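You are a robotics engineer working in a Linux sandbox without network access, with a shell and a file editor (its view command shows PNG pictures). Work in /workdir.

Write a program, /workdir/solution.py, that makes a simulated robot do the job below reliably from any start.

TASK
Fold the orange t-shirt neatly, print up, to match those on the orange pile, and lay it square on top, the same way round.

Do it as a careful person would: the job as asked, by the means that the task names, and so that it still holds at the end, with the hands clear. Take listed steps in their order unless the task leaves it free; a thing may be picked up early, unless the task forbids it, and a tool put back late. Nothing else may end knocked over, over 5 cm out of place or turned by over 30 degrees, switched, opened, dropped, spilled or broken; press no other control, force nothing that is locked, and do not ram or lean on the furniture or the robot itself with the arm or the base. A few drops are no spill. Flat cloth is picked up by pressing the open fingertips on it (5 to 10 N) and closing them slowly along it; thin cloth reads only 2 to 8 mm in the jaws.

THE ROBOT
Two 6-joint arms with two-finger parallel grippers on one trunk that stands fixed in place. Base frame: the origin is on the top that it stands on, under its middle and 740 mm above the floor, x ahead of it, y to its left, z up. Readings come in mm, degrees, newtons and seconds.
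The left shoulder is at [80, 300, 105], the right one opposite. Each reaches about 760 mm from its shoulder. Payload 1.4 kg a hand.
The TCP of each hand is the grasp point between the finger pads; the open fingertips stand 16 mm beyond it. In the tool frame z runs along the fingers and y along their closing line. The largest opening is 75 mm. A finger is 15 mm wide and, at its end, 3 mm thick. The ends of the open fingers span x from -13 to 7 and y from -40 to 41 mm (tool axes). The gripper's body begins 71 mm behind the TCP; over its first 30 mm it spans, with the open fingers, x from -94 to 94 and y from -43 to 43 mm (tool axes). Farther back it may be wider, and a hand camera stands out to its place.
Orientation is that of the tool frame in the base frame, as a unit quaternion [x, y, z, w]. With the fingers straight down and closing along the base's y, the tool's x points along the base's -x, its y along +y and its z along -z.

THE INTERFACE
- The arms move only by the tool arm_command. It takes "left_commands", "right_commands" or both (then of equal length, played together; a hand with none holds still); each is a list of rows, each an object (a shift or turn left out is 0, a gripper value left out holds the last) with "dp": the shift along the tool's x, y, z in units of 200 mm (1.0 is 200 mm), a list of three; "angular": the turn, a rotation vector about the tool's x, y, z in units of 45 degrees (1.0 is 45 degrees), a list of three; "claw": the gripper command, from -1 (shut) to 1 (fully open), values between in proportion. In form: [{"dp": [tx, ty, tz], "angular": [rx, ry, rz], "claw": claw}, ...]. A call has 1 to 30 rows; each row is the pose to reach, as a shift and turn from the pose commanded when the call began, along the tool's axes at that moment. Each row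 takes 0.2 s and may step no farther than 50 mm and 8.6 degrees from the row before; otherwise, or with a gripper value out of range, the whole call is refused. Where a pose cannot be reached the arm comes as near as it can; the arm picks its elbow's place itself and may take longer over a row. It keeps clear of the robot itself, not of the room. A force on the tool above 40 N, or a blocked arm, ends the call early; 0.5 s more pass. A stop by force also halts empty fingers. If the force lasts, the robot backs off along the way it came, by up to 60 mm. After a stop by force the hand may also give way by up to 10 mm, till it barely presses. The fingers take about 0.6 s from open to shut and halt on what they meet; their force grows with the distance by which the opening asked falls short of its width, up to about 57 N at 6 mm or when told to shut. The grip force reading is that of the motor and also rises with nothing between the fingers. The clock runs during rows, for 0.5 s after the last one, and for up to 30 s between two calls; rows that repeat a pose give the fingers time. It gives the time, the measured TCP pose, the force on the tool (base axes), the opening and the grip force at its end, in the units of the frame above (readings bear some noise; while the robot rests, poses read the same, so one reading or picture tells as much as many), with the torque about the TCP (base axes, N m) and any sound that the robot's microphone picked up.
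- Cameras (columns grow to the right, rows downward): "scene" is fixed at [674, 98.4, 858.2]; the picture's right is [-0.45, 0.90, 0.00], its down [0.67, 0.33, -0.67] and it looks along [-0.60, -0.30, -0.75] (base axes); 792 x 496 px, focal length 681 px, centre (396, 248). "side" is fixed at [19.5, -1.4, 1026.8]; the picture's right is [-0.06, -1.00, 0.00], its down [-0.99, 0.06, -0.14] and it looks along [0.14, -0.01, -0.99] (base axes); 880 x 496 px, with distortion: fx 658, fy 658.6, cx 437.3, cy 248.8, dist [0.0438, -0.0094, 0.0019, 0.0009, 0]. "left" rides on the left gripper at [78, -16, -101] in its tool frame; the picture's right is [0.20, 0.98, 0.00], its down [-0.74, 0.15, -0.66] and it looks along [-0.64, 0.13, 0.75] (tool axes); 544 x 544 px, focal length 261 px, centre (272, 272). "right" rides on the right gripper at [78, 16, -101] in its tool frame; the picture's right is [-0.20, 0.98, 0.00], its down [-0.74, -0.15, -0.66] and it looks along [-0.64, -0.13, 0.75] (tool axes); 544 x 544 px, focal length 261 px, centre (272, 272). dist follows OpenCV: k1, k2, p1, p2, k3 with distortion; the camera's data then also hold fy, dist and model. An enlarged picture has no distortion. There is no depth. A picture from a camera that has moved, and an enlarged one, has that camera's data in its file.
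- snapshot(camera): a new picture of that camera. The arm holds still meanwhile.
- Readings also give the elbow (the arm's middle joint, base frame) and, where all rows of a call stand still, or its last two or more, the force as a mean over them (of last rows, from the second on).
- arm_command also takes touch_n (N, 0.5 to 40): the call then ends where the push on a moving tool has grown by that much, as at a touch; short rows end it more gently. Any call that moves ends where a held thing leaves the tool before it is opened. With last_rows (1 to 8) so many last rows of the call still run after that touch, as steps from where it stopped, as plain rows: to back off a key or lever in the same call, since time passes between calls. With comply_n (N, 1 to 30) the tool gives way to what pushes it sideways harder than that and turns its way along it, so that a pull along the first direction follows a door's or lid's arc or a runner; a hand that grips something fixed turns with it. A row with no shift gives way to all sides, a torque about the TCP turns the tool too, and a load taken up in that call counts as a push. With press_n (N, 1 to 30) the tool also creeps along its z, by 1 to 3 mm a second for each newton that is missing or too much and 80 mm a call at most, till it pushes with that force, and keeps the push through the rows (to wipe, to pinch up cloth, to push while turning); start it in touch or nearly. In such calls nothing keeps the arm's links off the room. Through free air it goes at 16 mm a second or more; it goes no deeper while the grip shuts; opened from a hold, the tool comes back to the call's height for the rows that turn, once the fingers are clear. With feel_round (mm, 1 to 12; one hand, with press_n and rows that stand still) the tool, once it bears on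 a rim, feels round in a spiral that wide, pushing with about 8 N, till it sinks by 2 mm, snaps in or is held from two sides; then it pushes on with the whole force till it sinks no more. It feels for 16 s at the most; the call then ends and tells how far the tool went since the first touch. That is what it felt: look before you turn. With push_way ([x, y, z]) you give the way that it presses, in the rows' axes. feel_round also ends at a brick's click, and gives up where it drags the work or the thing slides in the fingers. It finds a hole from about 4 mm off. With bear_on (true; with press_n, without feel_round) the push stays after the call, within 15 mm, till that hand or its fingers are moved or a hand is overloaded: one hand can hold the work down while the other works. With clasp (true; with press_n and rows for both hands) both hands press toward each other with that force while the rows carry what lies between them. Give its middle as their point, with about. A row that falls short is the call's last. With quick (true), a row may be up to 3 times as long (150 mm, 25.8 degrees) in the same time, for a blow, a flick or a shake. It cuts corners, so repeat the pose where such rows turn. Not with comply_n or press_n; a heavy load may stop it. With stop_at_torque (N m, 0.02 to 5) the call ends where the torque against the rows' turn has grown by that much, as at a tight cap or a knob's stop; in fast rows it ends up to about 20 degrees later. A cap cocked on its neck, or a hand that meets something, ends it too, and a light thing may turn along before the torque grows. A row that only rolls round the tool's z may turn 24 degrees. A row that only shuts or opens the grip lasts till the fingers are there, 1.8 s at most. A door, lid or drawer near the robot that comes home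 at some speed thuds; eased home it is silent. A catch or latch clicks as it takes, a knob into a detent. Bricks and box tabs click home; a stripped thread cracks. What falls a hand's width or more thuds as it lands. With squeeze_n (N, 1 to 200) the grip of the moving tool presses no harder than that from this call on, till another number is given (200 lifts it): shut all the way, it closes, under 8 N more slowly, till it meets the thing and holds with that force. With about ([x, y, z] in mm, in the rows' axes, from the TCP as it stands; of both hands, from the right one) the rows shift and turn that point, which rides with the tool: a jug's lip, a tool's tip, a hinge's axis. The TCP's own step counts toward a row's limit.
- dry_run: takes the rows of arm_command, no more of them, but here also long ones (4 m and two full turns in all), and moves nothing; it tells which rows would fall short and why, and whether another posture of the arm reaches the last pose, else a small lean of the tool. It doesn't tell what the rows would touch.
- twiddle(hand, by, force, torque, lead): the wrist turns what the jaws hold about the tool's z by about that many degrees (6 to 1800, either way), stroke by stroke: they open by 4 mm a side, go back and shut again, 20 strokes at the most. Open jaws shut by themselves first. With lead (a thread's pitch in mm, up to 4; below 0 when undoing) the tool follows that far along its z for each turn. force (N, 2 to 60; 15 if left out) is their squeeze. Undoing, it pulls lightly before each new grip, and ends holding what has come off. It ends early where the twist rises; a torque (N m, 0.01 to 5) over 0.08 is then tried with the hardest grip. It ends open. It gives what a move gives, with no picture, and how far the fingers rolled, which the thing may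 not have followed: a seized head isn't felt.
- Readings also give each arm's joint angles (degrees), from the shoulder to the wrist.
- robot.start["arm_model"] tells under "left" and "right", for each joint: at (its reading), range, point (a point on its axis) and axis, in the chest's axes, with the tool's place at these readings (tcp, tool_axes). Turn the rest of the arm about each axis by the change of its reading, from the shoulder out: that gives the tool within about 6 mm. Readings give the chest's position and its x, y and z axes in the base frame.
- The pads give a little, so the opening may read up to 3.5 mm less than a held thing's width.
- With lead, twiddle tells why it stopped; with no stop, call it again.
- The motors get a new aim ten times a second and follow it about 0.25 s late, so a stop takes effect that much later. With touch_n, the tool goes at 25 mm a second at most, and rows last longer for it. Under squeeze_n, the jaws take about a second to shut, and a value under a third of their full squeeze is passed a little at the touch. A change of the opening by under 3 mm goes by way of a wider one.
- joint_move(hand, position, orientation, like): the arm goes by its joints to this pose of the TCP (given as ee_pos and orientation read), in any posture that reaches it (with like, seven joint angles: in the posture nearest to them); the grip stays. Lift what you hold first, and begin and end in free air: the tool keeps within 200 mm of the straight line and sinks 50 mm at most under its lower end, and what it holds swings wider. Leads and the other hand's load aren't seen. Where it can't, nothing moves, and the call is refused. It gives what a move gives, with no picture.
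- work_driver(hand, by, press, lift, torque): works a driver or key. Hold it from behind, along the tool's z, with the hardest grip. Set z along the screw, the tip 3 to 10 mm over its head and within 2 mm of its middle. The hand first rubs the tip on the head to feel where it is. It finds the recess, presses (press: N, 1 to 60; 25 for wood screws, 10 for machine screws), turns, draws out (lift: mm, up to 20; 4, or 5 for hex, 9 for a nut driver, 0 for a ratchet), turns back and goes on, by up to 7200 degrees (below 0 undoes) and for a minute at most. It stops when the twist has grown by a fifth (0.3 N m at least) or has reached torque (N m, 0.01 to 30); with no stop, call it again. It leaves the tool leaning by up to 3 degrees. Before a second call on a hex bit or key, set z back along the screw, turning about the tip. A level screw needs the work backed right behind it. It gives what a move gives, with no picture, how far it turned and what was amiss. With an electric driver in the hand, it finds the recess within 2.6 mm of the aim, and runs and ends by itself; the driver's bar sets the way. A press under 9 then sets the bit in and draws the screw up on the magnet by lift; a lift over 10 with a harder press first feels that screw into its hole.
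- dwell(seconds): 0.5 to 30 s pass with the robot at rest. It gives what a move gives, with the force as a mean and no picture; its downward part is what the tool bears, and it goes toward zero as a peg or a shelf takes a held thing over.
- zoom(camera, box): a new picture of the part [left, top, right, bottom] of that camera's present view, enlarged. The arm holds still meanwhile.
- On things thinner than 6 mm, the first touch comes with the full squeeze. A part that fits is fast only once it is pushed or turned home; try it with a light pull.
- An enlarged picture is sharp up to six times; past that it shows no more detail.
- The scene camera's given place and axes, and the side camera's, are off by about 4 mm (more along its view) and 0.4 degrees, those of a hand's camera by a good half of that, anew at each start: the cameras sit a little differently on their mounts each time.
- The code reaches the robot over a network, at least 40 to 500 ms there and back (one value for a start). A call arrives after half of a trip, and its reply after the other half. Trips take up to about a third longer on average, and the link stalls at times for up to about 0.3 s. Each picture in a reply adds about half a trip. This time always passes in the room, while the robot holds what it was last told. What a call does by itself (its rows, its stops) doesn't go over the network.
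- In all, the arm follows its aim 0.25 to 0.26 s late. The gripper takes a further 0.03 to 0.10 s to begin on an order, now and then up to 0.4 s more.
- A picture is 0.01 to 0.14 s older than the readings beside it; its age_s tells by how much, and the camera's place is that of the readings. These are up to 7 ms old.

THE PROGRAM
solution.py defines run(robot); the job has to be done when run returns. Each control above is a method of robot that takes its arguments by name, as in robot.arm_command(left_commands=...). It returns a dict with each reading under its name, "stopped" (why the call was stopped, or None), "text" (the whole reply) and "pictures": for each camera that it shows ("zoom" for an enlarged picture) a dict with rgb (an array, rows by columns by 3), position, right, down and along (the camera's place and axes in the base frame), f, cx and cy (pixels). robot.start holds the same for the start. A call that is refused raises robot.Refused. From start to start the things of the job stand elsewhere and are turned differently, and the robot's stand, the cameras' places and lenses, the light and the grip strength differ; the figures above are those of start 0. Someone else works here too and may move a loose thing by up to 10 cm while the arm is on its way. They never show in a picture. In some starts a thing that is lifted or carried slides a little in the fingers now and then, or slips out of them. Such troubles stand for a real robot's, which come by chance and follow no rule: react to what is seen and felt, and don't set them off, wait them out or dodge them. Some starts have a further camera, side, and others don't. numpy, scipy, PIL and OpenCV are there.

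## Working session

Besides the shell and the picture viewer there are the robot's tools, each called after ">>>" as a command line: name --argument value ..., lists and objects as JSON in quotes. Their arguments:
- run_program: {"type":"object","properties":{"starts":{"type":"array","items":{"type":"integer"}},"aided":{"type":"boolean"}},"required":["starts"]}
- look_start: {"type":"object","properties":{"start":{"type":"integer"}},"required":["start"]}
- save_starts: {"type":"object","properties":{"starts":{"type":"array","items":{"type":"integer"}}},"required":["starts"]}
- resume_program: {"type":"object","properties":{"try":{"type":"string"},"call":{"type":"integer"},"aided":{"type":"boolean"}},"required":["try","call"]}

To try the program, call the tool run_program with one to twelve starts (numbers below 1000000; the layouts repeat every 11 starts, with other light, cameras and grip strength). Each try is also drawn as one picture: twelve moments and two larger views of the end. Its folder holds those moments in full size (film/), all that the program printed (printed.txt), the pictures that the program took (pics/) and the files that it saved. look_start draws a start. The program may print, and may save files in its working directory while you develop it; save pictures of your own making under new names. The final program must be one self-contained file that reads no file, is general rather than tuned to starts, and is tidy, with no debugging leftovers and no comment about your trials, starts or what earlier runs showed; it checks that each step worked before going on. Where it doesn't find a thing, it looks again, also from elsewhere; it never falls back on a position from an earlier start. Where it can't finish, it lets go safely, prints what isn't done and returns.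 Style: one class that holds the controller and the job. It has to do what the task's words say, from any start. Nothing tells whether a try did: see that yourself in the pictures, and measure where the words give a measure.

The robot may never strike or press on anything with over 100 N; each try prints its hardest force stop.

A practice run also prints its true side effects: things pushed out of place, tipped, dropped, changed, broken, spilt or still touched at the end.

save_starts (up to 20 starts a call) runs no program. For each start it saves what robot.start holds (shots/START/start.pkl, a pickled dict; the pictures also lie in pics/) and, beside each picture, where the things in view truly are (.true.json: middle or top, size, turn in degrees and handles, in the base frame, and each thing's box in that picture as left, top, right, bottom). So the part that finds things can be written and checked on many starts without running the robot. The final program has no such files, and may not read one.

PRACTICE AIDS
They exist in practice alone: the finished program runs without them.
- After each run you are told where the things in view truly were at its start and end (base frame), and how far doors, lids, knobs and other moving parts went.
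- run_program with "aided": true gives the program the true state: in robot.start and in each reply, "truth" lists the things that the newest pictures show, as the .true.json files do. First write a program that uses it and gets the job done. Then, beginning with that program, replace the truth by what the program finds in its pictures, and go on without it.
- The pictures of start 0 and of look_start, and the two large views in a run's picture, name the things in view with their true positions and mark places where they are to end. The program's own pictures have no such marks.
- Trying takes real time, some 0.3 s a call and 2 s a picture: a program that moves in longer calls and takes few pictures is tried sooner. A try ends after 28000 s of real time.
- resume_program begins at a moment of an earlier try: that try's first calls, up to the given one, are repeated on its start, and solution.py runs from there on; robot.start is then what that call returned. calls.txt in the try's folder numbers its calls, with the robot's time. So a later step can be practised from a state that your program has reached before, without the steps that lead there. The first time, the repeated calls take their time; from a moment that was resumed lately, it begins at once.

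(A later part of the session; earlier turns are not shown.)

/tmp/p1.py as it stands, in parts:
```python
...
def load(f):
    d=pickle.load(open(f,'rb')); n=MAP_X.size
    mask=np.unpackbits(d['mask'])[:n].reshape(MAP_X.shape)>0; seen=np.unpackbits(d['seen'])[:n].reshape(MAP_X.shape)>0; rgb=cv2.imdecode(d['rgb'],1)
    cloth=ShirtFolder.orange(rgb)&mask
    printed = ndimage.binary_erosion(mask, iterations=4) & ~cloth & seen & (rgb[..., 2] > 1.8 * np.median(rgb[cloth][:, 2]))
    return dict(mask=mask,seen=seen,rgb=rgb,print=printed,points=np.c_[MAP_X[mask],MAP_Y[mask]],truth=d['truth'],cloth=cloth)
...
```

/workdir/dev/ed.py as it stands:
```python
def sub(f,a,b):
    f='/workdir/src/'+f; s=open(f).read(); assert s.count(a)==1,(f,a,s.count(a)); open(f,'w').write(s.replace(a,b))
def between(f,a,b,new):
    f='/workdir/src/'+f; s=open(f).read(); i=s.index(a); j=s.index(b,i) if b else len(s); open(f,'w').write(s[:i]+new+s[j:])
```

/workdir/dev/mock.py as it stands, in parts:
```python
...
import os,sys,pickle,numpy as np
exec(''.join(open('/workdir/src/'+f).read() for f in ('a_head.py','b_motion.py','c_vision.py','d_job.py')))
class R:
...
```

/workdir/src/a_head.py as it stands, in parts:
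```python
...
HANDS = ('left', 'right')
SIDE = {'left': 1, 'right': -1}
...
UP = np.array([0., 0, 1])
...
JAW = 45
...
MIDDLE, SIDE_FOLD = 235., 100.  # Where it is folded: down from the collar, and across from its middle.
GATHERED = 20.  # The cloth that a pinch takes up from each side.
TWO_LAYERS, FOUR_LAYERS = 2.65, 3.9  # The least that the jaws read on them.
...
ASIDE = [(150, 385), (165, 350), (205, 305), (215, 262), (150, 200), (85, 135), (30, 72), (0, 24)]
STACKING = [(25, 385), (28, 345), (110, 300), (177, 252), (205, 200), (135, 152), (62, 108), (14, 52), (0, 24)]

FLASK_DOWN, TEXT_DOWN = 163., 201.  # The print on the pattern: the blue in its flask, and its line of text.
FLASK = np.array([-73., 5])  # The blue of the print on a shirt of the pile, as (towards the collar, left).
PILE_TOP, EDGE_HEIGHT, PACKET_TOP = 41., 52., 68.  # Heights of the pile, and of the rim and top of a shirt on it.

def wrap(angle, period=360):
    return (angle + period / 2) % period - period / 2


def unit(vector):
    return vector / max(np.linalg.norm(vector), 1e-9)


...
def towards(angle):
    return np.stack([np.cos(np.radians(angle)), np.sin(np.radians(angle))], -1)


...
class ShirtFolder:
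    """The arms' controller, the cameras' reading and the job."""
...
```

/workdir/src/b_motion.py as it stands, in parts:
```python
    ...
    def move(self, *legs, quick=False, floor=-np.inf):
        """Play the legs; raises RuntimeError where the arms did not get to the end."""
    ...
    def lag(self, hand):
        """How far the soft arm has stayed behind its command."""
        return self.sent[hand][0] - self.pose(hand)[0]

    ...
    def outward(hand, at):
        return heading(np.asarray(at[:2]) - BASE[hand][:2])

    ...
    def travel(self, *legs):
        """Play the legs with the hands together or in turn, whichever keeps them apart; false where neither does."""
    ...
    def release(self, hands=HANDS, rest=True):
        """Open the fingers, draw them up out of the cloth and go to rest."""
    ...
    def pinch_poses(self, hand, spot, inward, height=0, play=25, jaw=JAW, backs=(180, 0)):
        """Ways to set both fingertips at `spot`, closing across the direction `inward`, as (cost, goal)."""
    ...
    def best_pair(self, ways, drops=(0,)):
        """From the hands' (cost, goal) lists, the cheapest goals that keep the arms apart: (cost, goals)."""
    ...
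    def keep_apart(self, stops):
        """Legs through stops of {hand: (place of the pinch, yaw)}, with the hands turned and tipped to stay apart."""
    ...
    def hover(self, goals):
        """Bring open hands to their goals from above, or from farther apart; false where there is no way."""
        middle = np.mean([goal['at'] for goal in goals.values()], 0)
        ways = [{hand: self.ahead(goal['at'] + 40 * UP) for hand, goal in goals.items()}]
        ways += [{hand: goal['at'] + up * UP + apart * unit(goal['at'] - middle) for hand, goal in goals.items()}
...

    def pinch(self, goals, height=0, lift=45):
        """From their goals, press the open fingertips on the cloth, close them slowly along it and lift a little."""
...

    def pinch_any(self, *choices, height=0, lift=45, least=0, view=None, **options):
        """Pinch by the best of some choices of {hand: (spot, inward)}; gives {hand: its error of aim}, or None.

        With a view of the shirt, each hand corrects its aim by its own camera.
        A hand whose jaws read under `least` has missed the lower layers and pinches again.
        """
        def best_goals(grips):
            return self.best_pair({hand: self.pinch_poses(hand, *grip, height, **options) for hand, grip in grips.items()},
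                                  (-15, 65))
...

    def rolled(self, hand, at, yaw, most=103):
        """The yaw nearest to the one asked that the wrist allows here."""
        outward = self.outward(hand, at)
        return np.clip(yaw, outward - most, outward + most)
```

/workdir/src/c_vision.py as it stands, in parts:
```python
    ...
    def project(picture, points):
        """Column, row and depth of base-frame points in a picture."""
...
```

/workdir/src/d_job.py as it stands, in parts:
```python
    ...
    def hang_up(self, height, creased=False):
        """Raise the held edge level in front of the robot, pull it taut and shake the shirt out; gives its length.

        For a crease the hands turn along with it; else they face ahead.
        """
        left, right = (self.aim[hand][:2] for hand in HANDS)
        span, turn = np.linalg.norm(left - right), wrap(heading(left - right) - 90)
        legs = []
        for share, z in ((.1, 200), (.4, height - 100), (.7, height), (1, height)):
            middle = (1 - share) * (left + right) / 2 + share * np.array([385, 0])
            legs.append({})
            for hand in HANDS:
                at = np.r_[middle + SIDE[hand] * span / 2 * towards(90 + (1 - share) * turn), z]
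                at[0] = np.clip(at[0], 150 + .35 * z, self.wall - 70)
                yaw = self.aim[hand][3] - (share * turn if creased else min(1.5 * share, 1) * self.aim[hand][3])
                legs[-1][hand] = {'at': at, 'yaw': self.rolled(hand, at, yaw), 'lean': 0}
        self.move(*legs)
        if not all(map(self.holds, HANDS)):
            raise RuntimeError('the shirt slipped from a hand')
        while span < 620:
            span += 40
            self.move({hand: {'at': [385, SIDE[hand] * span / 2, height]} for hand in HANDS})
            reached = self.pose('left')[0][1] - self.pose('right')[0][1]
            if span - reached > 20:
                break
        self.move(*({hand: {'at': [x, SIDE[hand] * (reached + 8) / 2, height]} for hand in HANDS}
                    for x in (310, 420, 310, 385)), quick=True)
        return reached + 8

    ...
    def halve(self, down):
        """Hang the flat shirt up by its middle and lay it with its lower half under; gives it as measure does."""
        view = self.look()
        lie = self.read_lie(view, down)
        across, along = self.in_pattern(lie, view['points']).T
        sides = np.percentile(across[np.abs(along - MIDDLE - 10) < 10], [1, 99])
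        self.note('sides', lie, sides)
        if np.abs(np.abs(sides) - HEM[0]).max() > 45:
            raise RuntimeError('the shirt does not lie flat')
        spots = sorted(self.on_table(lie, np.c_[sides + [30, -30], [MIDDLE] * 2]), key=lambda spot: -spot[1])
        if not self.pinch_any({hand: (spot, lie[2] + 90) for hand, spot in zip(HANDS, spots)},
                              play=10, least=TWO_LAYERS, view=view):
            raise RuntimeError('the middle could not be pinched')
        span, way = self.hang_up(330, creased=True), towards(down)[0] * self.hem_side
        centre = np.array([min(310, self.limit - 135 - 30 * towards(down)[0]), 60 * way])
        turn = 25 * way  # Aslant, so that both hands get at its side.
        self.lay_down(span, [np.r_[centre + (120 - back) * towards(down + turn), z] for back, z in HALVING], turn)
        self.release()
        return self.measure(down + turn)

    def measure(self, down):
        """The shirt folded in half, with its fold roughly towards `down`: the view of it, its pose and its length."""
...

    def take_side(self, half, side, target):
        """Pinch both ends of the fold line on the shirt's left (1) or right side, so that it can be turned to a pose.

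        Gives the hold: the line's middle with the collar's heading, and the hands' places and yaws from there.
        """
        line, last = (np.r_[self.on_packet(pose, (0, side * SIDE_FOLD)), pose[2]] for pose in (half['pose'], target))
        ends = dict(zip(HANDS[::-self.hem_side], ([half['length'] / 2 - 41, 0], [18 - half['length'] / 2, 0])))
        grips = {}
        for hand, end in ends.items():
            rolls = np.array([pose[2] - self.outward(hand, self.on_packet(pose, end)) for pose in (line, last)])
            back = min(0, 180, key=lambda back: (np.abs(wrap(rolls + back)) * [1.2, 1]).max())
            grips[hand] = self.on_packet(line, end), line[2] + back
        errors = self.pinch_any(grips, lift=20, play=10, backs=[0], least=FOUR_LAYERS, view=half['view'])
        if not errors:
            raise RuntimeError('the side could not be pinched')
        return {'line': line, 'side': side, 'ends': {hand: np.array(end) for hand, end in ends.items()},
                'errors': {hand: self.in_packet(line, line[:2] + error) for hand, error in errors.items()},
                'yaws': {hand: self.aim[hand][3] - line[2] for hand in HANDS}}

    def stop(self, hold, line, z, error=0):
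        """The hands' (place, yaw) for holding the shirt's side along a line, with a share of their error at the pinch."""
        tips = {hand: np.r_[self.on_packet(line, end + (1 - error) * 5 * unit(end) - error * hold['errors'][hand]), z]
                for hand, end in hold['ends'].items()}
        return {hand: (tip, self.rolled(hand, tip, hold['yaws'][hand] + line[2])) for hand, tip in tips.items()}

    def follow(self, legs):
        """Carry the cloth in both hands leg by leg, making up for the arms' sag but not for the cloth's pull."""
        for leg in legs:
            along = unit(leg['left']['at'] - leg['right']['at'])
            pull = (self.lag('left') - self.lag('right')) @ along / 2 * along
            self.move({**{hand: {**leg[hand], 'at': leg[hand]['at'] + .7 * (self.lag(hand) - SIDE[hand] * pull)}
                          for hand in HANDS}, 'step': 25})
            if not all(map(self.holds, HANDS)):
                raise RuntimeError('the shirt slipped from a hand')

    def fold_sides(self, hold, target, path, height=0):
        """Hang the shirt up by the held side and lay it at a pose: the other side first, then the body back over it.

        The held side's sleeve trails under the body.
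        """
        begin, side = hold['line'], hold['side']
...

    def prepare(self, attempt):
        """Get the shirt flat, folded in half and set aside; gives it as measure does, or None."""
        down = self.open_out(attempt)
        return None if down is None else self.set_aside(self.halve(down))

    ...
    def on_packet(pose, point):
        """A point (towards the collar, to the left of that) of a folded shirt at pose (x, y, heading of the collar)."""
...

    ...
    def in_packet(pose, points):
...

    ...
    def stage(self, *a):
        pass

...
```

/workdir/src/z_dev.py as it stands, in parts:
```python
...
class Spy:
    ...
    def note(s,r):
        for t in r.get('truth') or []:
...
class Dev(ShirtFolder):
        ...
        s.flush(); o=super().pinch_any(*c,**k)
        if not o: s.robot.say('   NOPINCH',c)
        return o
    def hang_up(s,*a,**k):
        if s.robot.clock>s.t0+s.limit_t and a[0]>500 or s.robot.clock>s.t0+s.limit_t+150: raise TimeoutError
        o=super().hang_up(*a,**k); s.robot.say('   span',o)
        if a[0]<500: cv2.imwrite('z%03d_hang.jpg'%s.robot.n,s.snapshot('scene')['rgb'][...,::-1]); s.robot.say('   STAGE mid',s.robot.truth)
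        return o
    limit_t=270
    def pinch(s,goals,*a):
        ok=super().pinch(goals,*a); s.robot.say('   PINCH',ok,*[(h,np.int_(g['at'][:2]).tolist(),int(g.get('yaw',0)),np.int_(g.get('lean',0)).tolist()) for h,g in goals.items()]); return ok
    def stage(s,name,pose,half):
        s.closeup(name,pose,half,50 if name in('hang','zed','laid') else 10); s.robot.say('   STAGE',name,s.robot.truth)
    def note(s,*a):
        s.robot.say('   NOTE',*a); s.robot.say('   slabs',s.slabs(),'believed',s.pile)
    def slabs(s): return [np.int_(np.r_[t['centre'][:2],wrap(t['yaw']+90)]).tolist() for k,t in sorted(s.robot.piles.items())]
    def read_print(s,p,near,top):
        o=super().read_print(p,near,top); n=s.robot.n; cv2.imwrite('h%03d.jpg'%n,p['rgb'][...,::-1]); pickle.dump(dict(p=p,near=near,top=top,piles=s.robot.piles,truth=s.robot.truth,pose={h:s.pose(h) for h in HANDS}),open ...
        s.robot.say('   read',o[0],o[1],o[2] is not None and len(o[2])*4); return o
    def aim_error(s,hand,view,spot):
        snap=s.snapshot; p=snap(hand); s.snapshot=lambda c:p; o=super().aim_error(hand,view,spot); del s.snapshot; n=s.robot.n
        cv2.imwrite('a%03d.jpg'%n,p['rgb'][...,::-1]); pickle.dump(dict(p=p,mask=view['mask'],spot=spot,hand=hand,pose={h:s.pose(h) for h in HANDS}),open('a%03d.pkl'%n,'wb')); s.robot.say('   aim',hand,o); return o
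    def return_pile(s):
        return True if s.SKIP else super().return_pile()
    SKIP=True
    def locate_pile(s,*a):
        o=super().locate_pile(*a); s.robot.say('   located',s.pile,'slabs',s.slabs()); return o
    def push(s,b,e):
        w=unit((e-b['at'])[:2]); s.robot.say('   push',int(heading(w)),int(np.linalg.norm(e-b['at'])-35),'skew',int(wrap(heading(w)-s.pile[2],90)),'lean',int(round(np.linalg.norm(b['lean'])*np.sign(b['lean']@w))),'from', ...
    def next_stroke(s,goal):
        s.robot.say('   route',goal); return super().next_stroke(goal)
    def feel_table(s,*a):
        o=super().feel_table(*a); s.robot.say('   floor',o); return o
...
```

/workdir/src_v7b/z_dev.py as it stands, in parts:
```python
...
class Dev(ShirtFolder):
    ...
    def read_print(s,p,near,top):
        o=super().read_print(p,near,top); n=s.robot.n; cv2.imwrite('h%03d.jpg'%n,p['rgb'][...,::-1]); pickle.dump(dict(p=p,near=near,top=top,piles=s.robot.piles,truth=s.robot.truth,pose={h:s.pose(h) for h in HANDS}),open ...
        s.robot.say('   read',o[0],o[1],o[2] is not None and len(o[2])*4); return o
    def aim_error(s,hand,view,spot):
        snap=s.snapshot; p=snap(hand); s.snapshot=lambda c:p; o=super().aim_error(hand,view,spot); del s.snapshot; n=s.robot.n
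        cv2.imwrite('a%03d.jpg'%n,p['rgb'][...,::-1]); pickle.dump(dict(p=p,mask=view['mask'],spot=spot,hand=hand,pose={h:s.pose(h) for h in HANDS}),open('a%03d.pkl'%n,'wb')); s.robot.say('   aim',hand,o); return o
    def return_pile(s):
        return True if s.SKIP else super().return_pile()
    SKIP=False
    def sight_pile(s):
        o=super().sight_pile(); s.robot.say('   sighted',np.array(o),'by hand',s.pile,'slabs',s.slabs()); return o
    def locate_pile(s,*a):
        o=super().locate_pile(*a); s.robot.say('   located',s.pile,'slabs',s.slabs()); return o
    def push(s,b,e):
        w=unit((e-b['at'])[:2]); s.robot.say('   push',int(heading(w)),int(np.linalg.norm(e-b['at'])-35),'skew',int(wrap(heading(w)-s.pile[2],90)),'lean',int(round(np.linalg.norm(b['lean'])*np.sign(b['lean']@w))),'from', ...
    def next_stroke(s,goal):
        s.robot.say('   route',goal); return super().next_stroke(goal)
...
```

View /workdir/v/m.jpg

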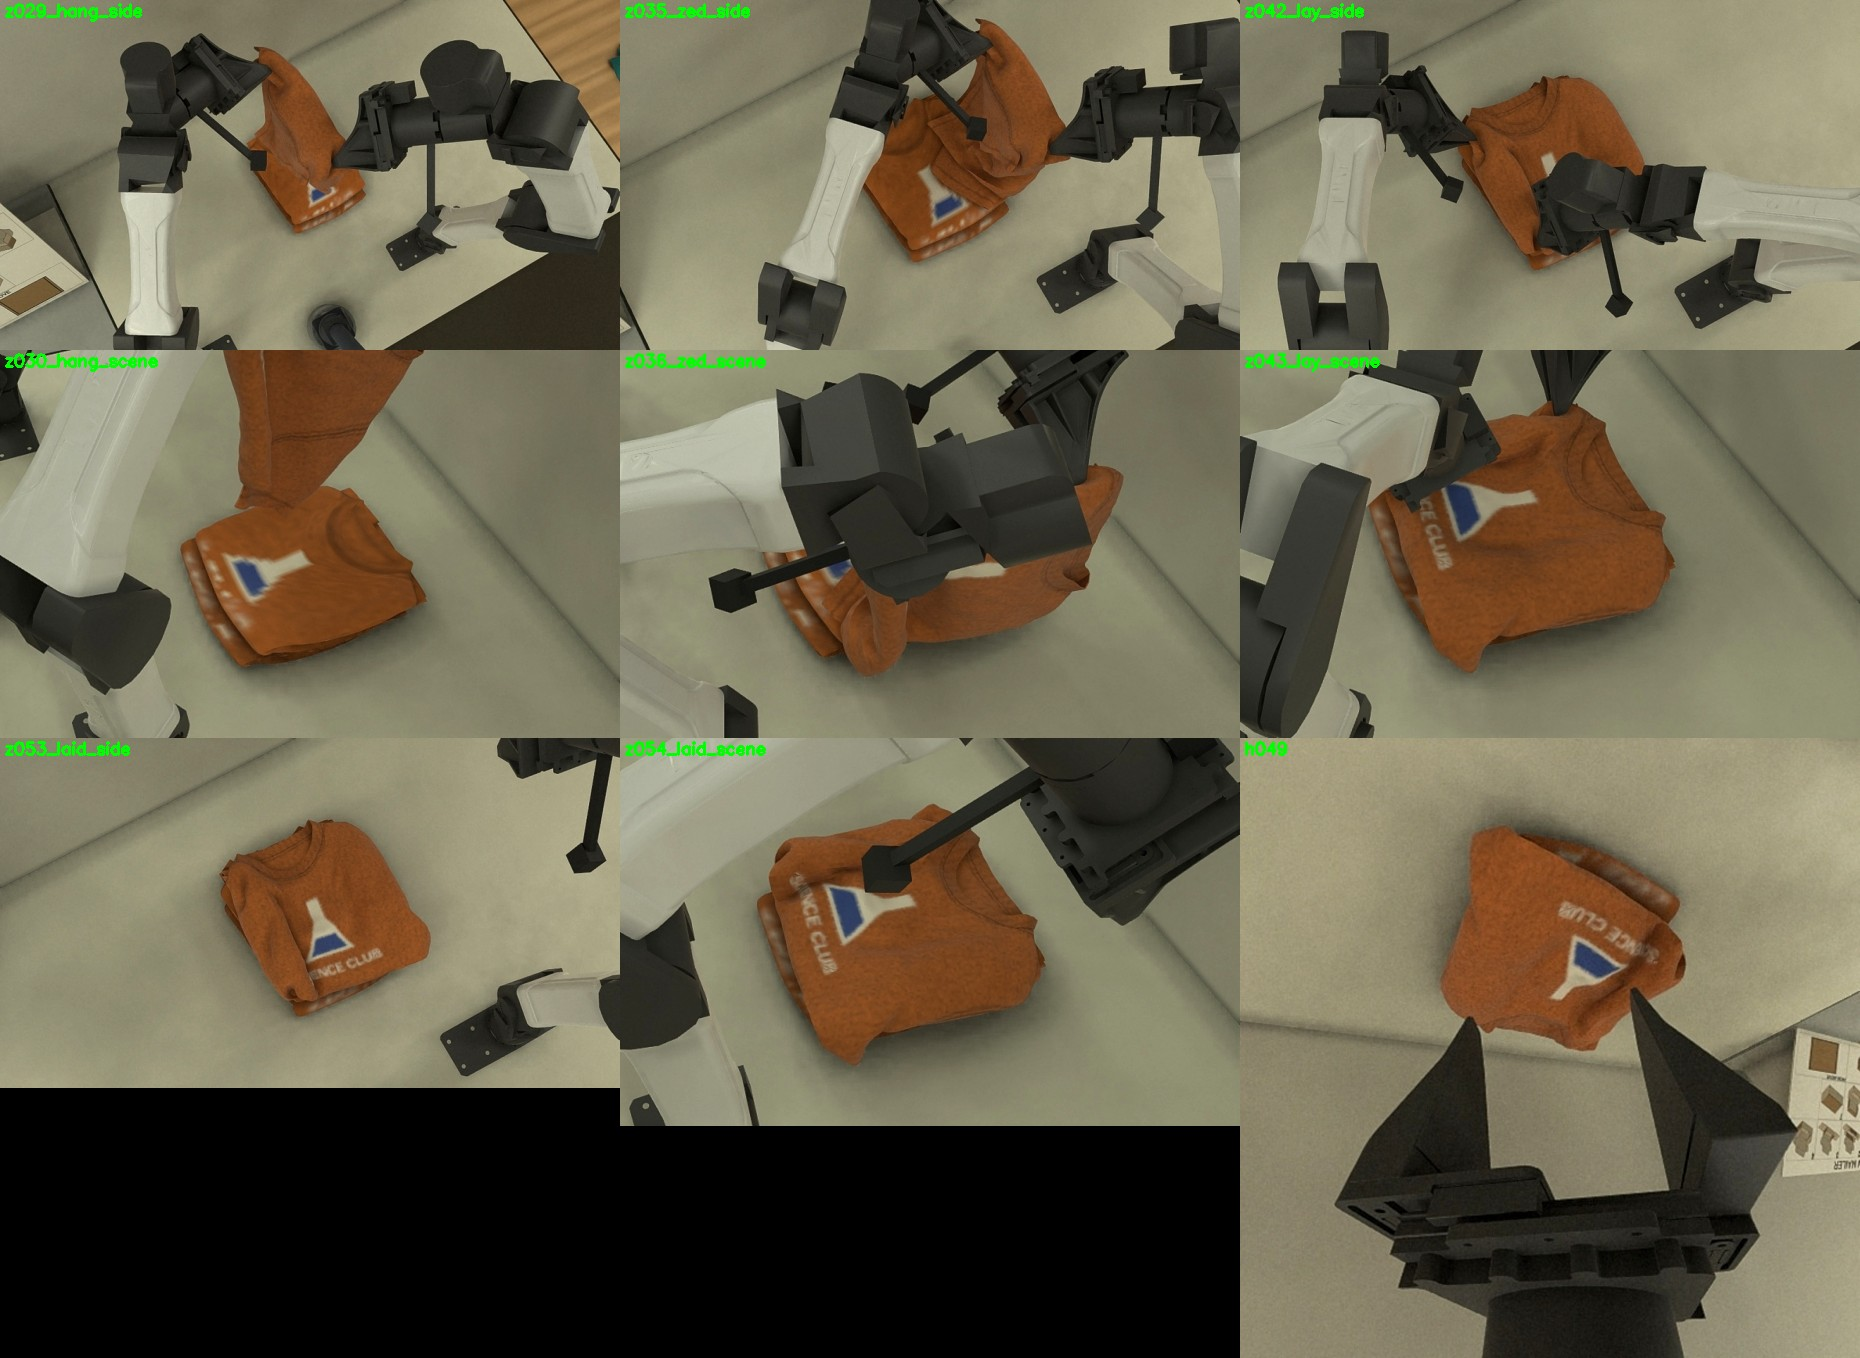

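```bash
cd /workdir; cat > dev/rect.py <<'EOF'
"""rect.py COLS files.pkl : zooms rectified in the top slab's true frame (collar up), with its rectangle and +15"""
import sys,pickle; sys.path.insert(0,'/workdir')
import numpy as np,cv2
exec(''.join(open('/workdir/src/'+f).read() for f in ('a_head.py','b_motion.py','c_vision.py','d_job.py')))
K=1.5; H=165; out=[]
for f in sys.argv[2:]:
    d=pickle.load(open(f,'rb')); im=cv2.imread(f[:-3]+'jpg'); t=d['piles'].get(True) if d.get('piles') else None
    pose=np.r_[t['centre'][:2],t['yaw']+90] if t else d['pile']
    a,b=np.meshgrid(np.arange(H,-H,-1/K),np.arange(H,-H,-1/K),indexing='ij')
    P=pose[:2]+a[...,None]*towards(pose[2])+b[...,None]*towards(pose[2]+90)
    u,v,_=ShirtFolder.project(d['p'],np.dstack([P,np.full(a.shape,52.)]))
    r=cv2.convertScaleAbs(cv2.remap(im,u.astype('f4')-.5,v.astype('f4')-.5,cv2.INTER_LINEAR),alpha=1.25)
    for m,c in((0,(0,255,0)),(15,(255,200,0))):
        for x in(-1,1):
            for y in(-1,1):
                q=np.array([H+x*(107.5+m),H+y*(122+m)])*K
                cv2.line(r,tuple(np.int_(q)),tuple(np.int_(q-[x*60,0])),c,1); cv2.line(r,tuple(np.int_(q)),tuple(np.int_(q-[0,y*60])),c,1)
    cv2.putText(r,f.replace('runs/','')[:-4][-34:],(3,14),0,.5,(0,255,255),1); out.append(r)
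n=int(sys.argv[1]); out+=[out[0]*0]*(-len(out)%n)
cv2.imwrite('/workdir/v/m.jpg',np.vstack([np.hstack(out[i:i+n]) for i in range(0,len(out),n)]))
EOF
python3 dev/rect.py 2 runs/03[12]_start18/z*_laid_*.pkl; cat /tmp/mock_all.txt | grep -E "==|ERR|Error|gap [0-9]{1,2}@|short|back|JOINT" | cut -c1-170
```

```text
== 0 (450, inf, (205, 520, 180)) 180
  hang_up 11 gap 2@3 low 63 bad [0, 0] ([385, 128, 330], 35) ([385, -128, 330], 35) ('motor', [270, 54, 348], 'motor', [266, -17, 348])
  back True [205.9 527.7 180. ] 288
== 0 (450, inf, (205, 520, 180)) 0
ERR ; T['lie']=np.r_[F.on_packet(target,(122,0)),target[2]+180]; T['shape']=clip(*sorted((105*hold['side'],-170*hold['side'])),244)*[-1,1]*[-1,1]
RuntimeError: the arms cannot pass each other
== 1 (550, 550, (106, -549, 30)) 180
  hang_up 11 gap 11@3 low 63 bad [0, 0] ([385, 129, 330], 35) ([385, -129, 329], 35) ('motor', [297, 61, 348], 'motor', [289, -19, 349])
  back True [ 109.5 -557.2   30. ] 290
== 1 (550, 550, (106, -549, 30)) 0
  back True [ 109.5 -557.2   30. ] 327
== 2 (600, 600, (123, -561, 3)) 180
  hang_up 10 gap 18@3 low 63 bad [0, 0] ([385, 129, 330], 35) ([385, -129, 329], 35) ('motor', [327, 64, 348], 'motor', [319, -22, 350])
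  back True [ 123. -561.    3.] 296
== 2 (600, 600, (123, -561, 3)) 0
  back True [ 123. -561.    3.] 333
== 3 (600, 600, (192, -582, -13)) 180
  hang_up 10 gap 18@3 low 63 bad [0, 0] ([385, 129, 330], 35) ([385, -129, 329], 35) ('motor', [327, 64, 348], 'motor', [319, -22, 350])
  back True [ 202.2 -585.7  -13. ] 267
== 3 (600, 600, (192, -582, -13)) 0
  back True [ 202.2 -585.7  -13. ] 304
== 4 (497, inf, (271, 509, 182)) 180
  hang_up 10 gap 16@3 low 63 bad [0, 0] ([385, 129, 330], 35) ([385, -129, 330], 35) ('motor', [319, 64, 348], 'motor', [311, -21, 350])
  back True [271. 509. 182.] 230
== 4 (497, inf, (271, 509, 182)) 0
  back True [271. 509. 182.] 263
== 5 (600, 600, (187, -554, 31)) 180
  hang_up 10 gap 18@3 low 63 bad [0, 0] ([385, 129, 330], 35) ([385, -129, 329], 35) ('motor', [327, 64, 348], 'motor', [319, -22, 350])
  back True [ 187. -554.   31.] 293
== 5 (600, 600, (187, -554, 31)) 0
  back True [ 187. -554.   31.] 330
== 6 (600, 600, (207, -536, 16)) 180
  hang_up 10 gap 18@3 low 63 bad [0, 0] ([385, 129, 330], 35) ([385, -129, 329], 35) ('motor', [327, 64, 348], 'motor', [319, -22, 350])
  back True [ 207. -536.   16.] 283
== 6 (600, 600, (207, -536, 16)) 0
  back True [ 207. -536.   16.] 320
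== 7 (600, 600, (240, -520, -1)) 180
  hang_up 10 gap 18@3 low 63 bad [0, 0] ([385, 129, 330], 35) ([385, -129, 329], 35) ('motor', [327, 64, 348], 'motor', [319, -22, 350])
  back True [ 240.3 -520.1   -1. ] 234
== 7 (600, 600, (240, -520, -1)) 0
  back True [ 240.3 -520.1   -1. ] 271
== 8 (600, 600, (176, -505, 17)) 180
  hang_up 10 gap 18@3 low 63 bad [0, 0] ([385, 129, 330], 35) ([385, -129, 329], 35) ('motor', [327, 64, 348], 'motor', [319, -22, 350])
  back True [ 176. -505.   17.] 286
== 8 (600, 600, (176, -505, 17)) 0
  back True [ 176. -505.   17.] 323
== 9 (600, 600, (111, -567, -20)) 180
  hang_up 10 gap 18@3 low 63 bad [0, 0] ([385, 129, 330], 35) ([385, -129, 329], 35) ('motor', [327, 64, 348], 'motor', [319, -22, 350])
  back True [ 111. -567.  -20.] 284
== 9 (600, 600, (111, -567, -20)) 0
  back True [ 111. -567.  -20.] 321
== 10 (600, 600, (180, -536, 30)) 180
  hang_up 10 gap 18@3 low 63 bad [0, 0] ([385, 129, 330], 35) ([385, -129, 329], 35) ('motor', [327, 64, 348], 'motor', [319, -22, 350])
  back True [ 180. -536.   30.] 309
== 10 (600, 600, (180, -536, 30)) 0
  back True [ 180. -536.   30.] 346
```

View /workdir/v/m.jpg

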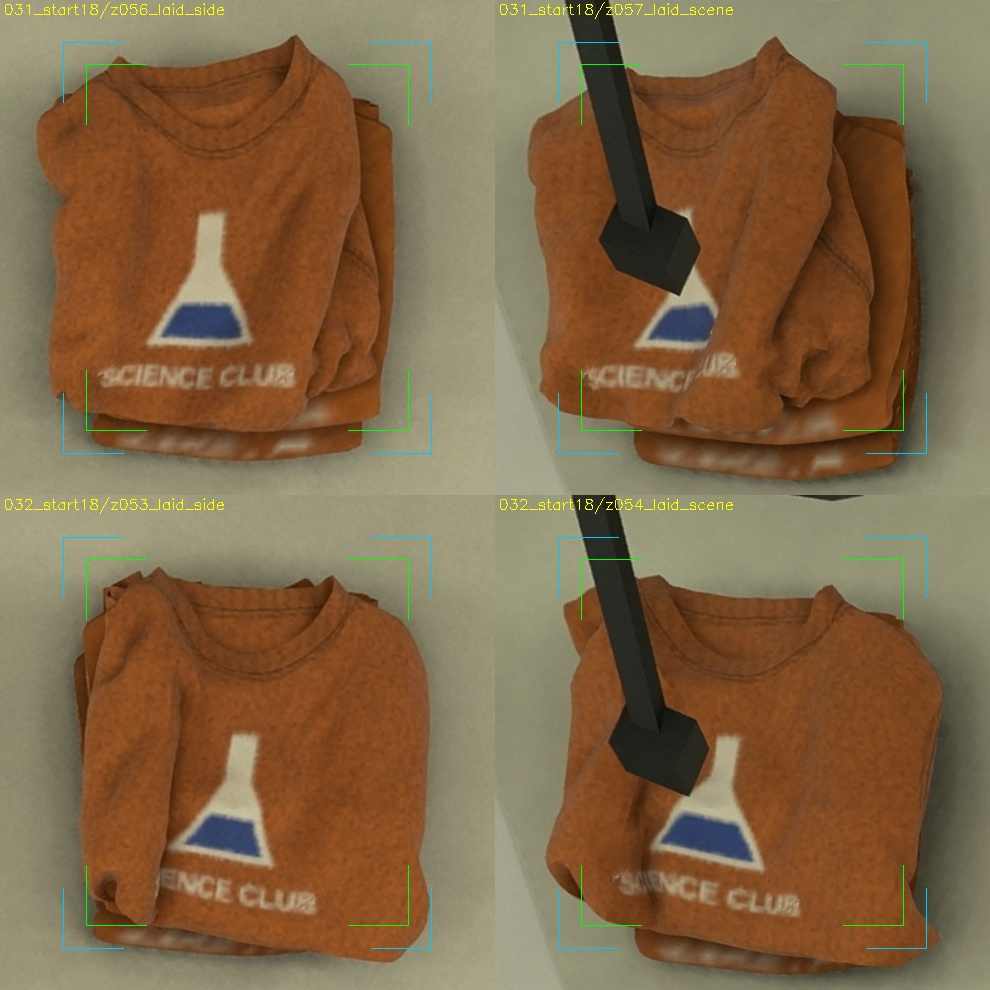

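```bash
cd /workdir; cat > /tmp/e.py <<'EOF'
exec(open('dev/ed.py').read())
between('a_head.py',"STACKING = ","\n\nFLASK_DOWN,","""STACKING = [(10, 385), (12, 345), (88, 300), (152, 252), (182, 200), (122, 152), (55, 108), (12, 52), (0, 24)]
LETTING_GO = [(-20, 24), (-45, 42)]  # The inner finger tips the pinched ridge over outwards.""")
between('b_motion.py',"    def pinch_any(","    def rolled(",'''    def pinch_any(self, *choices, height=0, lift=45, least=None, view=None, **options):
        """Pinch by the best of some choices of {hand: (spot, inward)}; gives {hand: (its error of aim, jaw)}, or None.

        With a view of the shirt, each hand corrects its aim by its own camera.
        A hand whose jaws read under its `least` has missed the lower layers and pinches again, wider.
        """
        def best_goals(grips):
            return self.best_pair({hand: self.pinch_poses(hand, *grip, height, **options) for hand, grip in grips.items()},
                                  (-15, 65))

        found = [(*best_goals(grips), grips) for grips in choices]
        found.sort(key=lambda way: way[0] - sum(SIDE[hand] * spot[1] for hand, (spot, _) in way[2].items()) / 100)
        for cost, goals, grips in found:
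            if cost < 30 and self.hover(goals):
                errors = dict.fromkeys(goals, np.zeros(2))
                if view:
                    seen = {hand: self.aim_error(hand, view, spot) for hand, (spot, _) in grips.items()}
                    cost, better = best_goals({hand: (spot - seen[hand], inward) for hand, (spot, inward) in grips.items()})
                    if cost < 30 and self.travel(better):
                        goals, errors = better, seen
                self.pinch(goals, height, lift)
                for _ in range(3 if least else 0):
                    thin = {hand: goal for hand, goal in goals.items() if self.state[hand + '_grip_width'] < least[hand]}
                    for goal in thin.values():
                        goal['jaw'] += 8
                    if thin:
                        self.move({hand: {'by': (10 - lift) * UP} for hand in thin},
                                  {**{hand: {'jaw': goal['jaw']} for hand, goal in thin.items()}, 'rows': 3}, thin)
                        self.pinch(thin, height, lift)
                if all(map(self.holds, goals)):
                    return {hand: (errors[hand], goal['jaw']) for hand, goal in goals.items()}
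                self.release(list(goals))
                break
        return None

''')
sub('d_job.py',"play=10, least=TWO_LAYERS, view=view)","play=10, least=dict.fromkeys(HANDS, TWO_LAYERS), view=view)")
sub('d_job.py',"legs[-1][hand] = {'at': at, 'yaw': self.rolled(hand, at, yaw), 'lean': 0}","legs[-1][hand] = {'at': at, 'yaw': self.rolled(hand, at, yaw), 'lean': [0, -10 * SIDE[hand] * creased]}")
between('d_job.py',"    def take_side(","    def prepare(",'''    def take_side(self, half, side, target):
        """Pinch both ends of the fold line on the shirt's left (1) or right side, so that it can be turned to a pose.

        Gives the hold: the line's middle with the collar's heading, and each hand's place along the line,
        the cloth that it has to spare across it, its error of aim and its yaw.
        """
        line, last = (np.r_[self.on_packet(pose, (0, side * SIDE_FOLD)), pose[2]] for pose in (half['pose'], target))
        ends = dict(zip(HANDS[::-self.hem_side], (half['length'] / 2 - 41, 18 - half['length'] / 2)))
        grips = {}
        for hand, end in ends.items():
            rolls = np.array([pose[2] - self.outward(hand, self.on_packet(pose, (end, 0))) for pose in (line, last)])
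            back = min(0, 180, key=lambda back: (np.abs(wrap(rolls + back)) * [1.2, 1]).max())
            grips[hand] = self.on_packet(line, (end, 0)), line[2] + back
        pinched = self.pinch_any(grips, lift=20, play=10, backs=[0], view=half['view'],
                                 least=dict(zip(ends, (FOUR_LAYERS, TWO_LAYERS))))
        if not pinched:
            raise RuntimeError('the side could not be pinched')
        hold = {'line': line, 'side': side}
        for hand, (error, jaw) in pinched.items():
            at, axes = self.pose(hand)
            along, across = self.in_packet(line, (at + 14 * axes[:, 2])[:2] + error)
            hold[hand] = {'along': along, 'spare': side * across - (jaw - JAW) / 2,
                          'error': self.in_packet(line, line[:2] + error), 'yaw': self.aim[hand][3] - line[2]}
        self.note('hold', hold)
        return hold

    def stop(self, hold, line, z, upright, error=0):
        """The hands' (place, yaw) for holding the shirt's side along a line.

        `upright` is how nearly the cloth hangs, and `error` the share of the hands' error at the pinch that is left.
        """
        stop = {}
        for hand in HANDS:
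            grip = hold[hand]
            place = np.array([grip['along'] + (1 - error) * 5 * np.sign(grip['along']), (1 - upright) * hold['side'] * grip['spare']])
            tip = np.r_[self.on_packet(line, place - error * grip['error']), z + upright * grip['spare']]
            stop[hand] = tip, self.rolled(hand, tip, grip['yaw'] + line[2])
        return stop

    def follow(self, legs):
        """Carry the cloth in both hands leg by leg, making up for the arms' sag but not for the cloth's pull."""
        for leg in legs:
            along = unit(leg['left']['at'] - leg['right']['at'])
            pull = (self.lag('left') - self.lag('right')) @ along / 2 * along
            self.move({**{hand: {**leg[hand], 'at': leg[hand]['at'] + [.7, .7, 1] * (self.lag(hand) - SIDE[hand] * pull)}
                          for hand in HANDS}, 'step': 25})
            if not all(map(self.holds, HANDS)):
                raise RuntimeError('the shirt slipped from a hand')

    def fold_sides(self, hold, target, path, height=0):
        """Hang the shirt up by the held side and lay it at a pose: the other side first, then the body back over it.

        The held side's sleeve trails under the body.
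        """
        begin, side = hold['line'], hold['side']
        target = np.r_[target[:2], begin[2] + wrap(target[2] - begin[2])]
        lines = [(np.r_[self.on_packet(target, (0, side * (SIDE_FOLD - GATHERED - back))), target[2]], height + z, min(z / 200, 1))
                 for back, z in path + LETTING_GO]
        peeled, (first, top, _) = np.r_[self.on_packet(begin, (0, -side * 90)), begin[2]], lines[0]
        stops = [self.stop(hold, begin + k * (peeled - begin), z, k, 1)
                 for k, z in ((.2, 70), (.5, 130), (.8, 190), (1, 250), (1, 310), (1, 365))]
        stops += [self.stop(hold, peeled + k * (first - peeled), top, 1, 1 - k)
                  for k in np.linspace(0, 1, 2 + int(abs(target[2] - begin[2]) / 10))]
        *legs, down, opening, away = self.keep_apart(stops + [self.stop(hold, *line) for line in lines[1:]])
        self.move(*({**leg, 'step': 30} for leg in legs[:len(stops)]))
        self.stage('hang', target, 300)
        self.follow(legs[len(stops):] + [down, down])
        self.stage('lay', target, 200)
        self.move({**{hand: {'by': opening[hand]['at'] - down[hand]['at'], 'lean': opening[hand]['lean'], 'jaw': JAW} for hand in HANDS},
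                   'rows': 4, 'slowly': True}, {**away, 'step': 15})
        self.release()

    def set_aside(self, half):
        """Lay the halved shirt sideways, off the pile's side, which leaves the middle of the table to the pile."""
        target = np.array([min(self.limit + 5, 450) - SIDE_FOLD, -160 * self.pile_side, -90 * self.hem_side])
        self.fold_sides(self.take_side(half, self.hem_side, target), target, ASIDE)
        return self.measure(target[2] + 180)

''')
sub('z_dev.py',"SKIP=True","SKIP=False")
sub('z_dev.py',"limit_t=270","limit_t=400")
EOF
python3 /tmp/e.py && cat src/{a_head,b_motion,c_vision,d_job,z_dev}.py > solution.py && time ONLY="0 1 4 7 9 10" DOWN="180 0" python3 dev/mockx.py | grep -v push | cut -c1-170
```

```text
== 0 (450, inf, (205, 520, 180)) 180
   pinch [('left', [210, 146, 70], -89, [0, -15]), ('right', [210, -110, 70], 90, [0, 15])] gap 77
  half [291.2  51.4 385.2] 238.9846783789604 38.34480362221704
   pinch [('left', [409, -4, 70], 37, [7, 6]), ('right', [261, -71, 70], 17, [38, 11])] gap 32
   ka 23 gap 67 lean [56, 55] [('left', [466, -71, 52], 60, [5, -26]), ('right', [465, -270, 53], 82, [13, 11])]
  aside [ 343. -162.  450.] [ 172. -282.] [448. -38.]
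   pinch [('left', [243, -92, 70], -89, [0, -25]), ('right', [242, -254, 70], -90, [0, 25])] gap 59
   ka 27 gap 58 lean [72, 78] [('left', [235, -5, 92], 0, [24, -24]), ('right', [433, -16, 92], 0, [-3, 34])]
  stack 30.504022284725195 [325. 115. 180.]
  back True [205.9 527.7 180. ] 288
== 0 (450, inf, (205, 520, 180)) 0
   pinch [('left', [428, 150, 70], 44, [0, 0]), ('right', [428, -150, 70], -44, [0, 0])] gap 124
   pinch [('left', [405, 148, 70], -89, [0, -10]), ('right', [405, -111, 70], 90, [0, 5])] gap 74
  half [291.7 -68.8 155.1] 240.4901033443469 38.34949722285711
   pinch [('left', [281, 44, 70], -16, [38, -11]), ('right', [431, -23, 70], -20, [9, -3])] gap 30
   ka 23 gap 61 lean [58, 54] [('left', [466, -68, 52], -82, [8, -28]), ('right', [465, -270, 53], -86, [11, 15])]
  aside [ 343. -162.  450.] [ 172. -282.] [448. -38.]
   pinch [('left', [243, -92, 70], -89, [0, -25]), ('right', [242, -254, 70], -90, [0, 25])] gap 59
   ka 27 gap 58 lean [72, 78] [('left', [235, -5, 92], 0, [24, -24]), ('right', [433, -16, 92], 0, [-3, 34])]
  stack 30.504022284725195 [325. 115. 180.]
  back True [205.9 527.7 180. ] 324
== 1 (550, 550, (106, -549, 30)) 180
   pinch [('left', [235, 150, 70], -89, [0, -15]), ('right', [235, -108, 70], 90, [0, 10])] gap 70
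  half [291.2  51.4 385.2] 238.9846783789604 38.34480362221704
   pinch [('left', [409, -4, 70], 37, [7, 6]), ('right', [261, -71, 70], 17, [38, 11])] gap 32
   ka 23 gap 63 lean [53, 57] [('left', [471, 246, 53], 95, [14, -14]), ('right', [471, 46, 52], 82, [17, 26])]
  aside [350. 158. 450.] [180.  38.] [456. 282.]
   pinch [('left', [250, 227, 70], -89, [0, -25]), ('right', [249, 63, 70], 90, [0, 30])] gap 60
   ka 24 gap 65 lean [62, 70] [('left', [329, -24, 93], -150, [-12, -25]), ('right', [157, -128, 94], 30, [14, 12])]
  stack 27.732740992615007 [ 316. -180.   30.]
  back True [ 109.5 -557.2   30. ] 291
== 1 (550, 550, (106, -549, 30)) 0
   pinch [('left', [481, 146, 70], -125, [8, 12]), ('right', [476, -146, 70], -24, [27, -12])] gap 72
   pinch [('left', [405, 148, 70], -89, [0, -10]), ('right', [405, -111, 70], 90, [0, 5])] gap 74
  half [328.8 -68.6 154.8] 238.98467837895572 38.3448036222195
   pinch [('left', [320, 48, 70], -25, [36, -17]), ('right', [474, -24, 70], -29, [26, -14])] gap 28
   ka 23 gap 54 lean [64, 58] [('left', [471, 248, 52], -90, [18, -17]), ('right', [470, 49, 51], -62, [23, 25])]
  aside [350. 158. 450.] [180.  38.] [456. 282.]
   pinch [('left', [250, 227, 70], -89, [0, -25]), ('right', [249, 63, 70], 90, [0, 30])] gap 60
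   ka 24 gap 65 lean [62, 70] [('left', [329, -24, 93], -150, [-12, -25]), ('right', [157, -128, 94], 30, [14, 12])]
  stack 27.732740992615007 [ 316. -180.   30.]
  back True [ 109.5 -557.2   30. ] 330
== 4 (497, inf, (271, 509, 182)) 180
   pinch [('left', [257, 150, 70], -90, [0, -15]), ('right', [257, -108, 70], 90, [0, 10])] gap 76
  half [291.2  51.4 385.2] 238.9846783789604 38.34480362221704
   pinch [('left', [409, -4, 70], 37, [7, 6]), ('right', [261, -71, 70], 17, [38, 11])] gap 32
   ka 23 gap 67 lean [56, 55] [('left', [473, -71, 52], 60, [5, -26]), ('right', [472, -270, 53], 82, [13, 11])]
  aside [ 350. -162.  450.] [ 180. -282.] [456. -38.]
   pinch [('left', [250, -92, 70], -89, [0, -25]), ('right', [249, -254, 70], -90, [0, 25])] gap 59
   ka 27 gap 54 lean [73, 77] [('left', [248, -7, 93], 2, [21, -22]), ('right', [447, -12, 92], 2, [-9, 40])]
  stack 30.278716152290315 [333.2 116.2 182. ]
  back True [271. 509. 182.] 230
== 4 (497, inf, (271, 509, 182)) 0
   pinch [('left', [474, 149, 70], 44, [3, 3]), ('right', [474, -149, 70], -45, [3, -3])] gap 110
   pinch [('left', [405, 148, 70], -89, [0, -10]), ('right', [405, -111, 70], 90, [0, 5])] gap 74
  half [328.8 -68.6 154.8] 238.98467837895572 38.3448036222195
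   pinch [('left', [320, 47, 70], -21, [37, -14]), ('right', [471, -24, 70], -25, [22, -10])] gap 29
   ka 23 gap 58 lean [59, 61] [('left', [473, -68, 52], -86, [9, -31]), ('right', [473, -268, 53], -90, [7, 13])]
  aside [ 350. -162.  450.] [ 180. -282.] [456. -38.]
   pinch [('left', [250, -92, 70], -89, [0, -25]), ('right', [249, -254, 70], -90, [0, 25])] gap 59
   ka 27 gap 54 lean [73, 77] [('left', [248, -7, 93], 2, [21, -22]), ('right', [447, -12, 92], 2, [-9, 40])]
  stack 30.278716152290315 [333.2 116.2 182. ]
  back True [271. 509. 182.] 267
== 7 (600, 600, (240, -520, -1)) 180
   pinch [('left', [265, 150, 70], -89, [0, -15]), ('right', [265, -108, 70], 90, [0, 10])] gap 78
  half [291.2  51.4 385.2] 238.9846783789604 38.34480362221704
   pinch [('left', [409, -4, 70], 37, [7, 6]), ('right', [261, -71, 70], 17, [38, 11])] gap 32
   ka 23 gap 67 lean [56, 57] [('left', [472, 245, 53], 95, [10, -11]), ('right', [473, 45, 52], 82, [8, 31])]
  aside [350. 158. 450.] [180.  38.] [456. 282.]
   pinch [('left', [250, 227, 70], 86, [-1, -24]), ('right', [249, 65, 70], 90, [0, 25])] gap 58
   ka 27 gap 63 lean [76, 71] [('left', [408, 10, 93], -4, [-10, -26]), ('right', [208, 5, 93], -1, [29, 16])]
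  stack 23.992814259026115 [ 319.5 -118.5   -1. ]
  back True [ 240.3 -520.1   -1. ] 235
== 7 (600, 600, (240, -520, -1)) 0
   pinch [('left', [530, 145, 70], -125, [11, 16]), ('right', [526, -146, 70], -24, [27, -12])] gap 69
   pinch [('left', [405, 148, 70], -89, [0, -10]), ('right', [405, -111, 70], 90, [0, 5])] gap 74
  half [328.8 -68.6 154.8] 238.98467837895572 38.3448036222195
   pinch [('left', [320, 47, 70], -21, [37, -14]), ('right', [471, -24, 70], -25, [22, -10])] gap 29
   ka 23 gap 58 lean [57, 61] [('left', [472, 248, 53], -86, [14, -16]), ('right', [474, 49, 53], -62, [2, 22])]
  aside [350. 158. 450.] [180.  38.] [456. 282.]
   pinch [('left', [250, 227, 70], 86, [-1, -24]), ('right', [249, 65, 70], 90, [0, 25])] gap 58
   ka 27 gap 63 lean [76, 71] [('left', [408, 10, 93], -4, [-10, -26]), ('right', [208, 5, 93], -1, [29, 16])]
  stack 23.992814259026115 [ 319.5 -118.5   -1. ]
  back True [ 240.3 -520.1   -1. ] 275
== 9 (600, 600, (111, -567, -20)) 180
   pinch [('left', [265, 150, 70], -89, [0, -15]), ('right', [265, -108, 70], 90, [0, 10])] gap 78
  half [291.2  51.4 385.2] 238.9846783789604 38.34480362221704
   pinch [('left', [409, -4, 70], 37, [7, 6]), ('right', [261, -71, 70], 17, [38, 11])] gap 32
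   ka 23 gap 67 lean [56, 57] [('left', [472, 245, 53], 95, [10, -11]), ('right', [473, 45, 52], 82, [8, 31])]
  aside [350. 158. 450.] [180.  38.] [456. 282.]
   pinch [('left', [250, 227, 70], 86, [-1, -24]), ('right', [249, 65, 70], 90, [0, 25])] gap 58
   ka 29 gap 60 lean [85, 71] [('left', [453, -68, 91], -23, [0, -43]), ('right', [266, -13, 92], -20, [32, 16])]
  stack 22.108076980926 [ 331. -165.  -20.]
  back True [ 111. -567.  -20.] 284
== 9 (600, 600, (111, -567, -20)) 0
   pinch [('left', [530, 145, 70], -125, [11, 16]), ('right', [526, -146, 70], -24, [27, -12])] gap 69
   pinch [('left', [405, 148, 70], -89, [0, -10]), ('right', [405, -111, 70], 90, [0, 5])] gap 74
  half [328.8 -68.6 154.8] 238.98467837895572 38.3448036222195
   pinch [('left', [320, 47, 70], -21, [37, -14]), ('right', [471, -24, 70], -25, [22, -10])] gap 29
   ka 23 gap 58 lean [57, 61] [('left', [472, 248, 53], -86, [14, -16]), ('right', [474, 49, 53], -62, [2, 22])]
  aside [350. 158. 450.] [180.  38.] [456. 282.]
   pinch [('left', [250, 227, 70], 86, [-1, -24]), ('right', [249, 65, 70], 90, [0, 25])] gap 58
   ka 29 gap 60 lean [85, 71] [('left', [453, -68, 91], -23, [0, -43]), ('right', [266, -13, 92], -20, [32, 16])]
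  stack 22.108076980926 [ 331. -165.  -20.]
  back True [ 111. -567.  -20.] 325
== 10 (600, 600, (180, -536, 30)) 180
   pinch [('left', [265, 150, 70], -89, [0, -15]), ('right', [265, -108, 70], 90, [0, 10])] gap 78
  half [291.2  51.4 385.2] 238.9846783789604 38.34480362221704
   pinch [('left', [409, -4, 70], 37, [7, 6]), ('right', [261, -71, 70], 17, [38, 11])] gap 32
   ka 23 gap 67 lean [56, 57] [('left', [472, 245, 53], 95, [10, -11]), ('right', [473, 45, 52], 82, [8, 31])]
  aside [350. 158. 450.] [180.  38.] [456. 282.]
   pinch [('left', [250, 227, 70], -89, [0, -25]), ('right', [249, 63, 70], 90, [0, 30])] gap 60
   ka 24 gap 65 lean [62, 70] [('left', [329, -24, 93], -150, [-12, -25]), ('right', [157, -128, 94], 30, [14, 12])]
  stack 27.732740992615007 [ 316. -180.   30.]
  back True [ 180. -536.   30.] 309
== 10 (600, 600, (180, -536, 30)) 0
   pinch [('left', [530, 145, 70], -125, [11, 16]), ('right', [526, -146, 70], -24, [27, -12])] gap 69
   pinch [('left', [405, 148, 70], -89, [0, -10]), ('right', [405, -111, 70], 90, [0, 5])] gap 74
  half [328.8 -68.6 154.8] 238.98467837895572 38.3448036222195
   pinch [('left', [320, 47, 70], -21, [37, -14]), ('right', [471, -24, 70], -25, [22, -10])] gap 29
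   ka 23 gap 58 lean [57, 61] [('left', [472, 248, 53], -86, [14, -16]), ('right', [474, 49, 53], -62, [2, 22])]
  aside [350. 158. 450.] [180.  38.] [456. 282.]
   pinch [('left', [250, 227, 70], -89, [0, -25]), ('right', [249, 63, 70], 90, [0, 30])] gap 60
   ka 24 gap 65 lean [62, 70] [('left', [329, -24, 93], -150, [-12, -25]), ('right', [157, -128, 94], 30, [14, 12])]
  stack 27.732740992615007 [ 316. -180.   30.]
  back True [ 180. -536.   30.] 350
real	1m17.228s
user	1m14.135s
sys	0m3.045s
```

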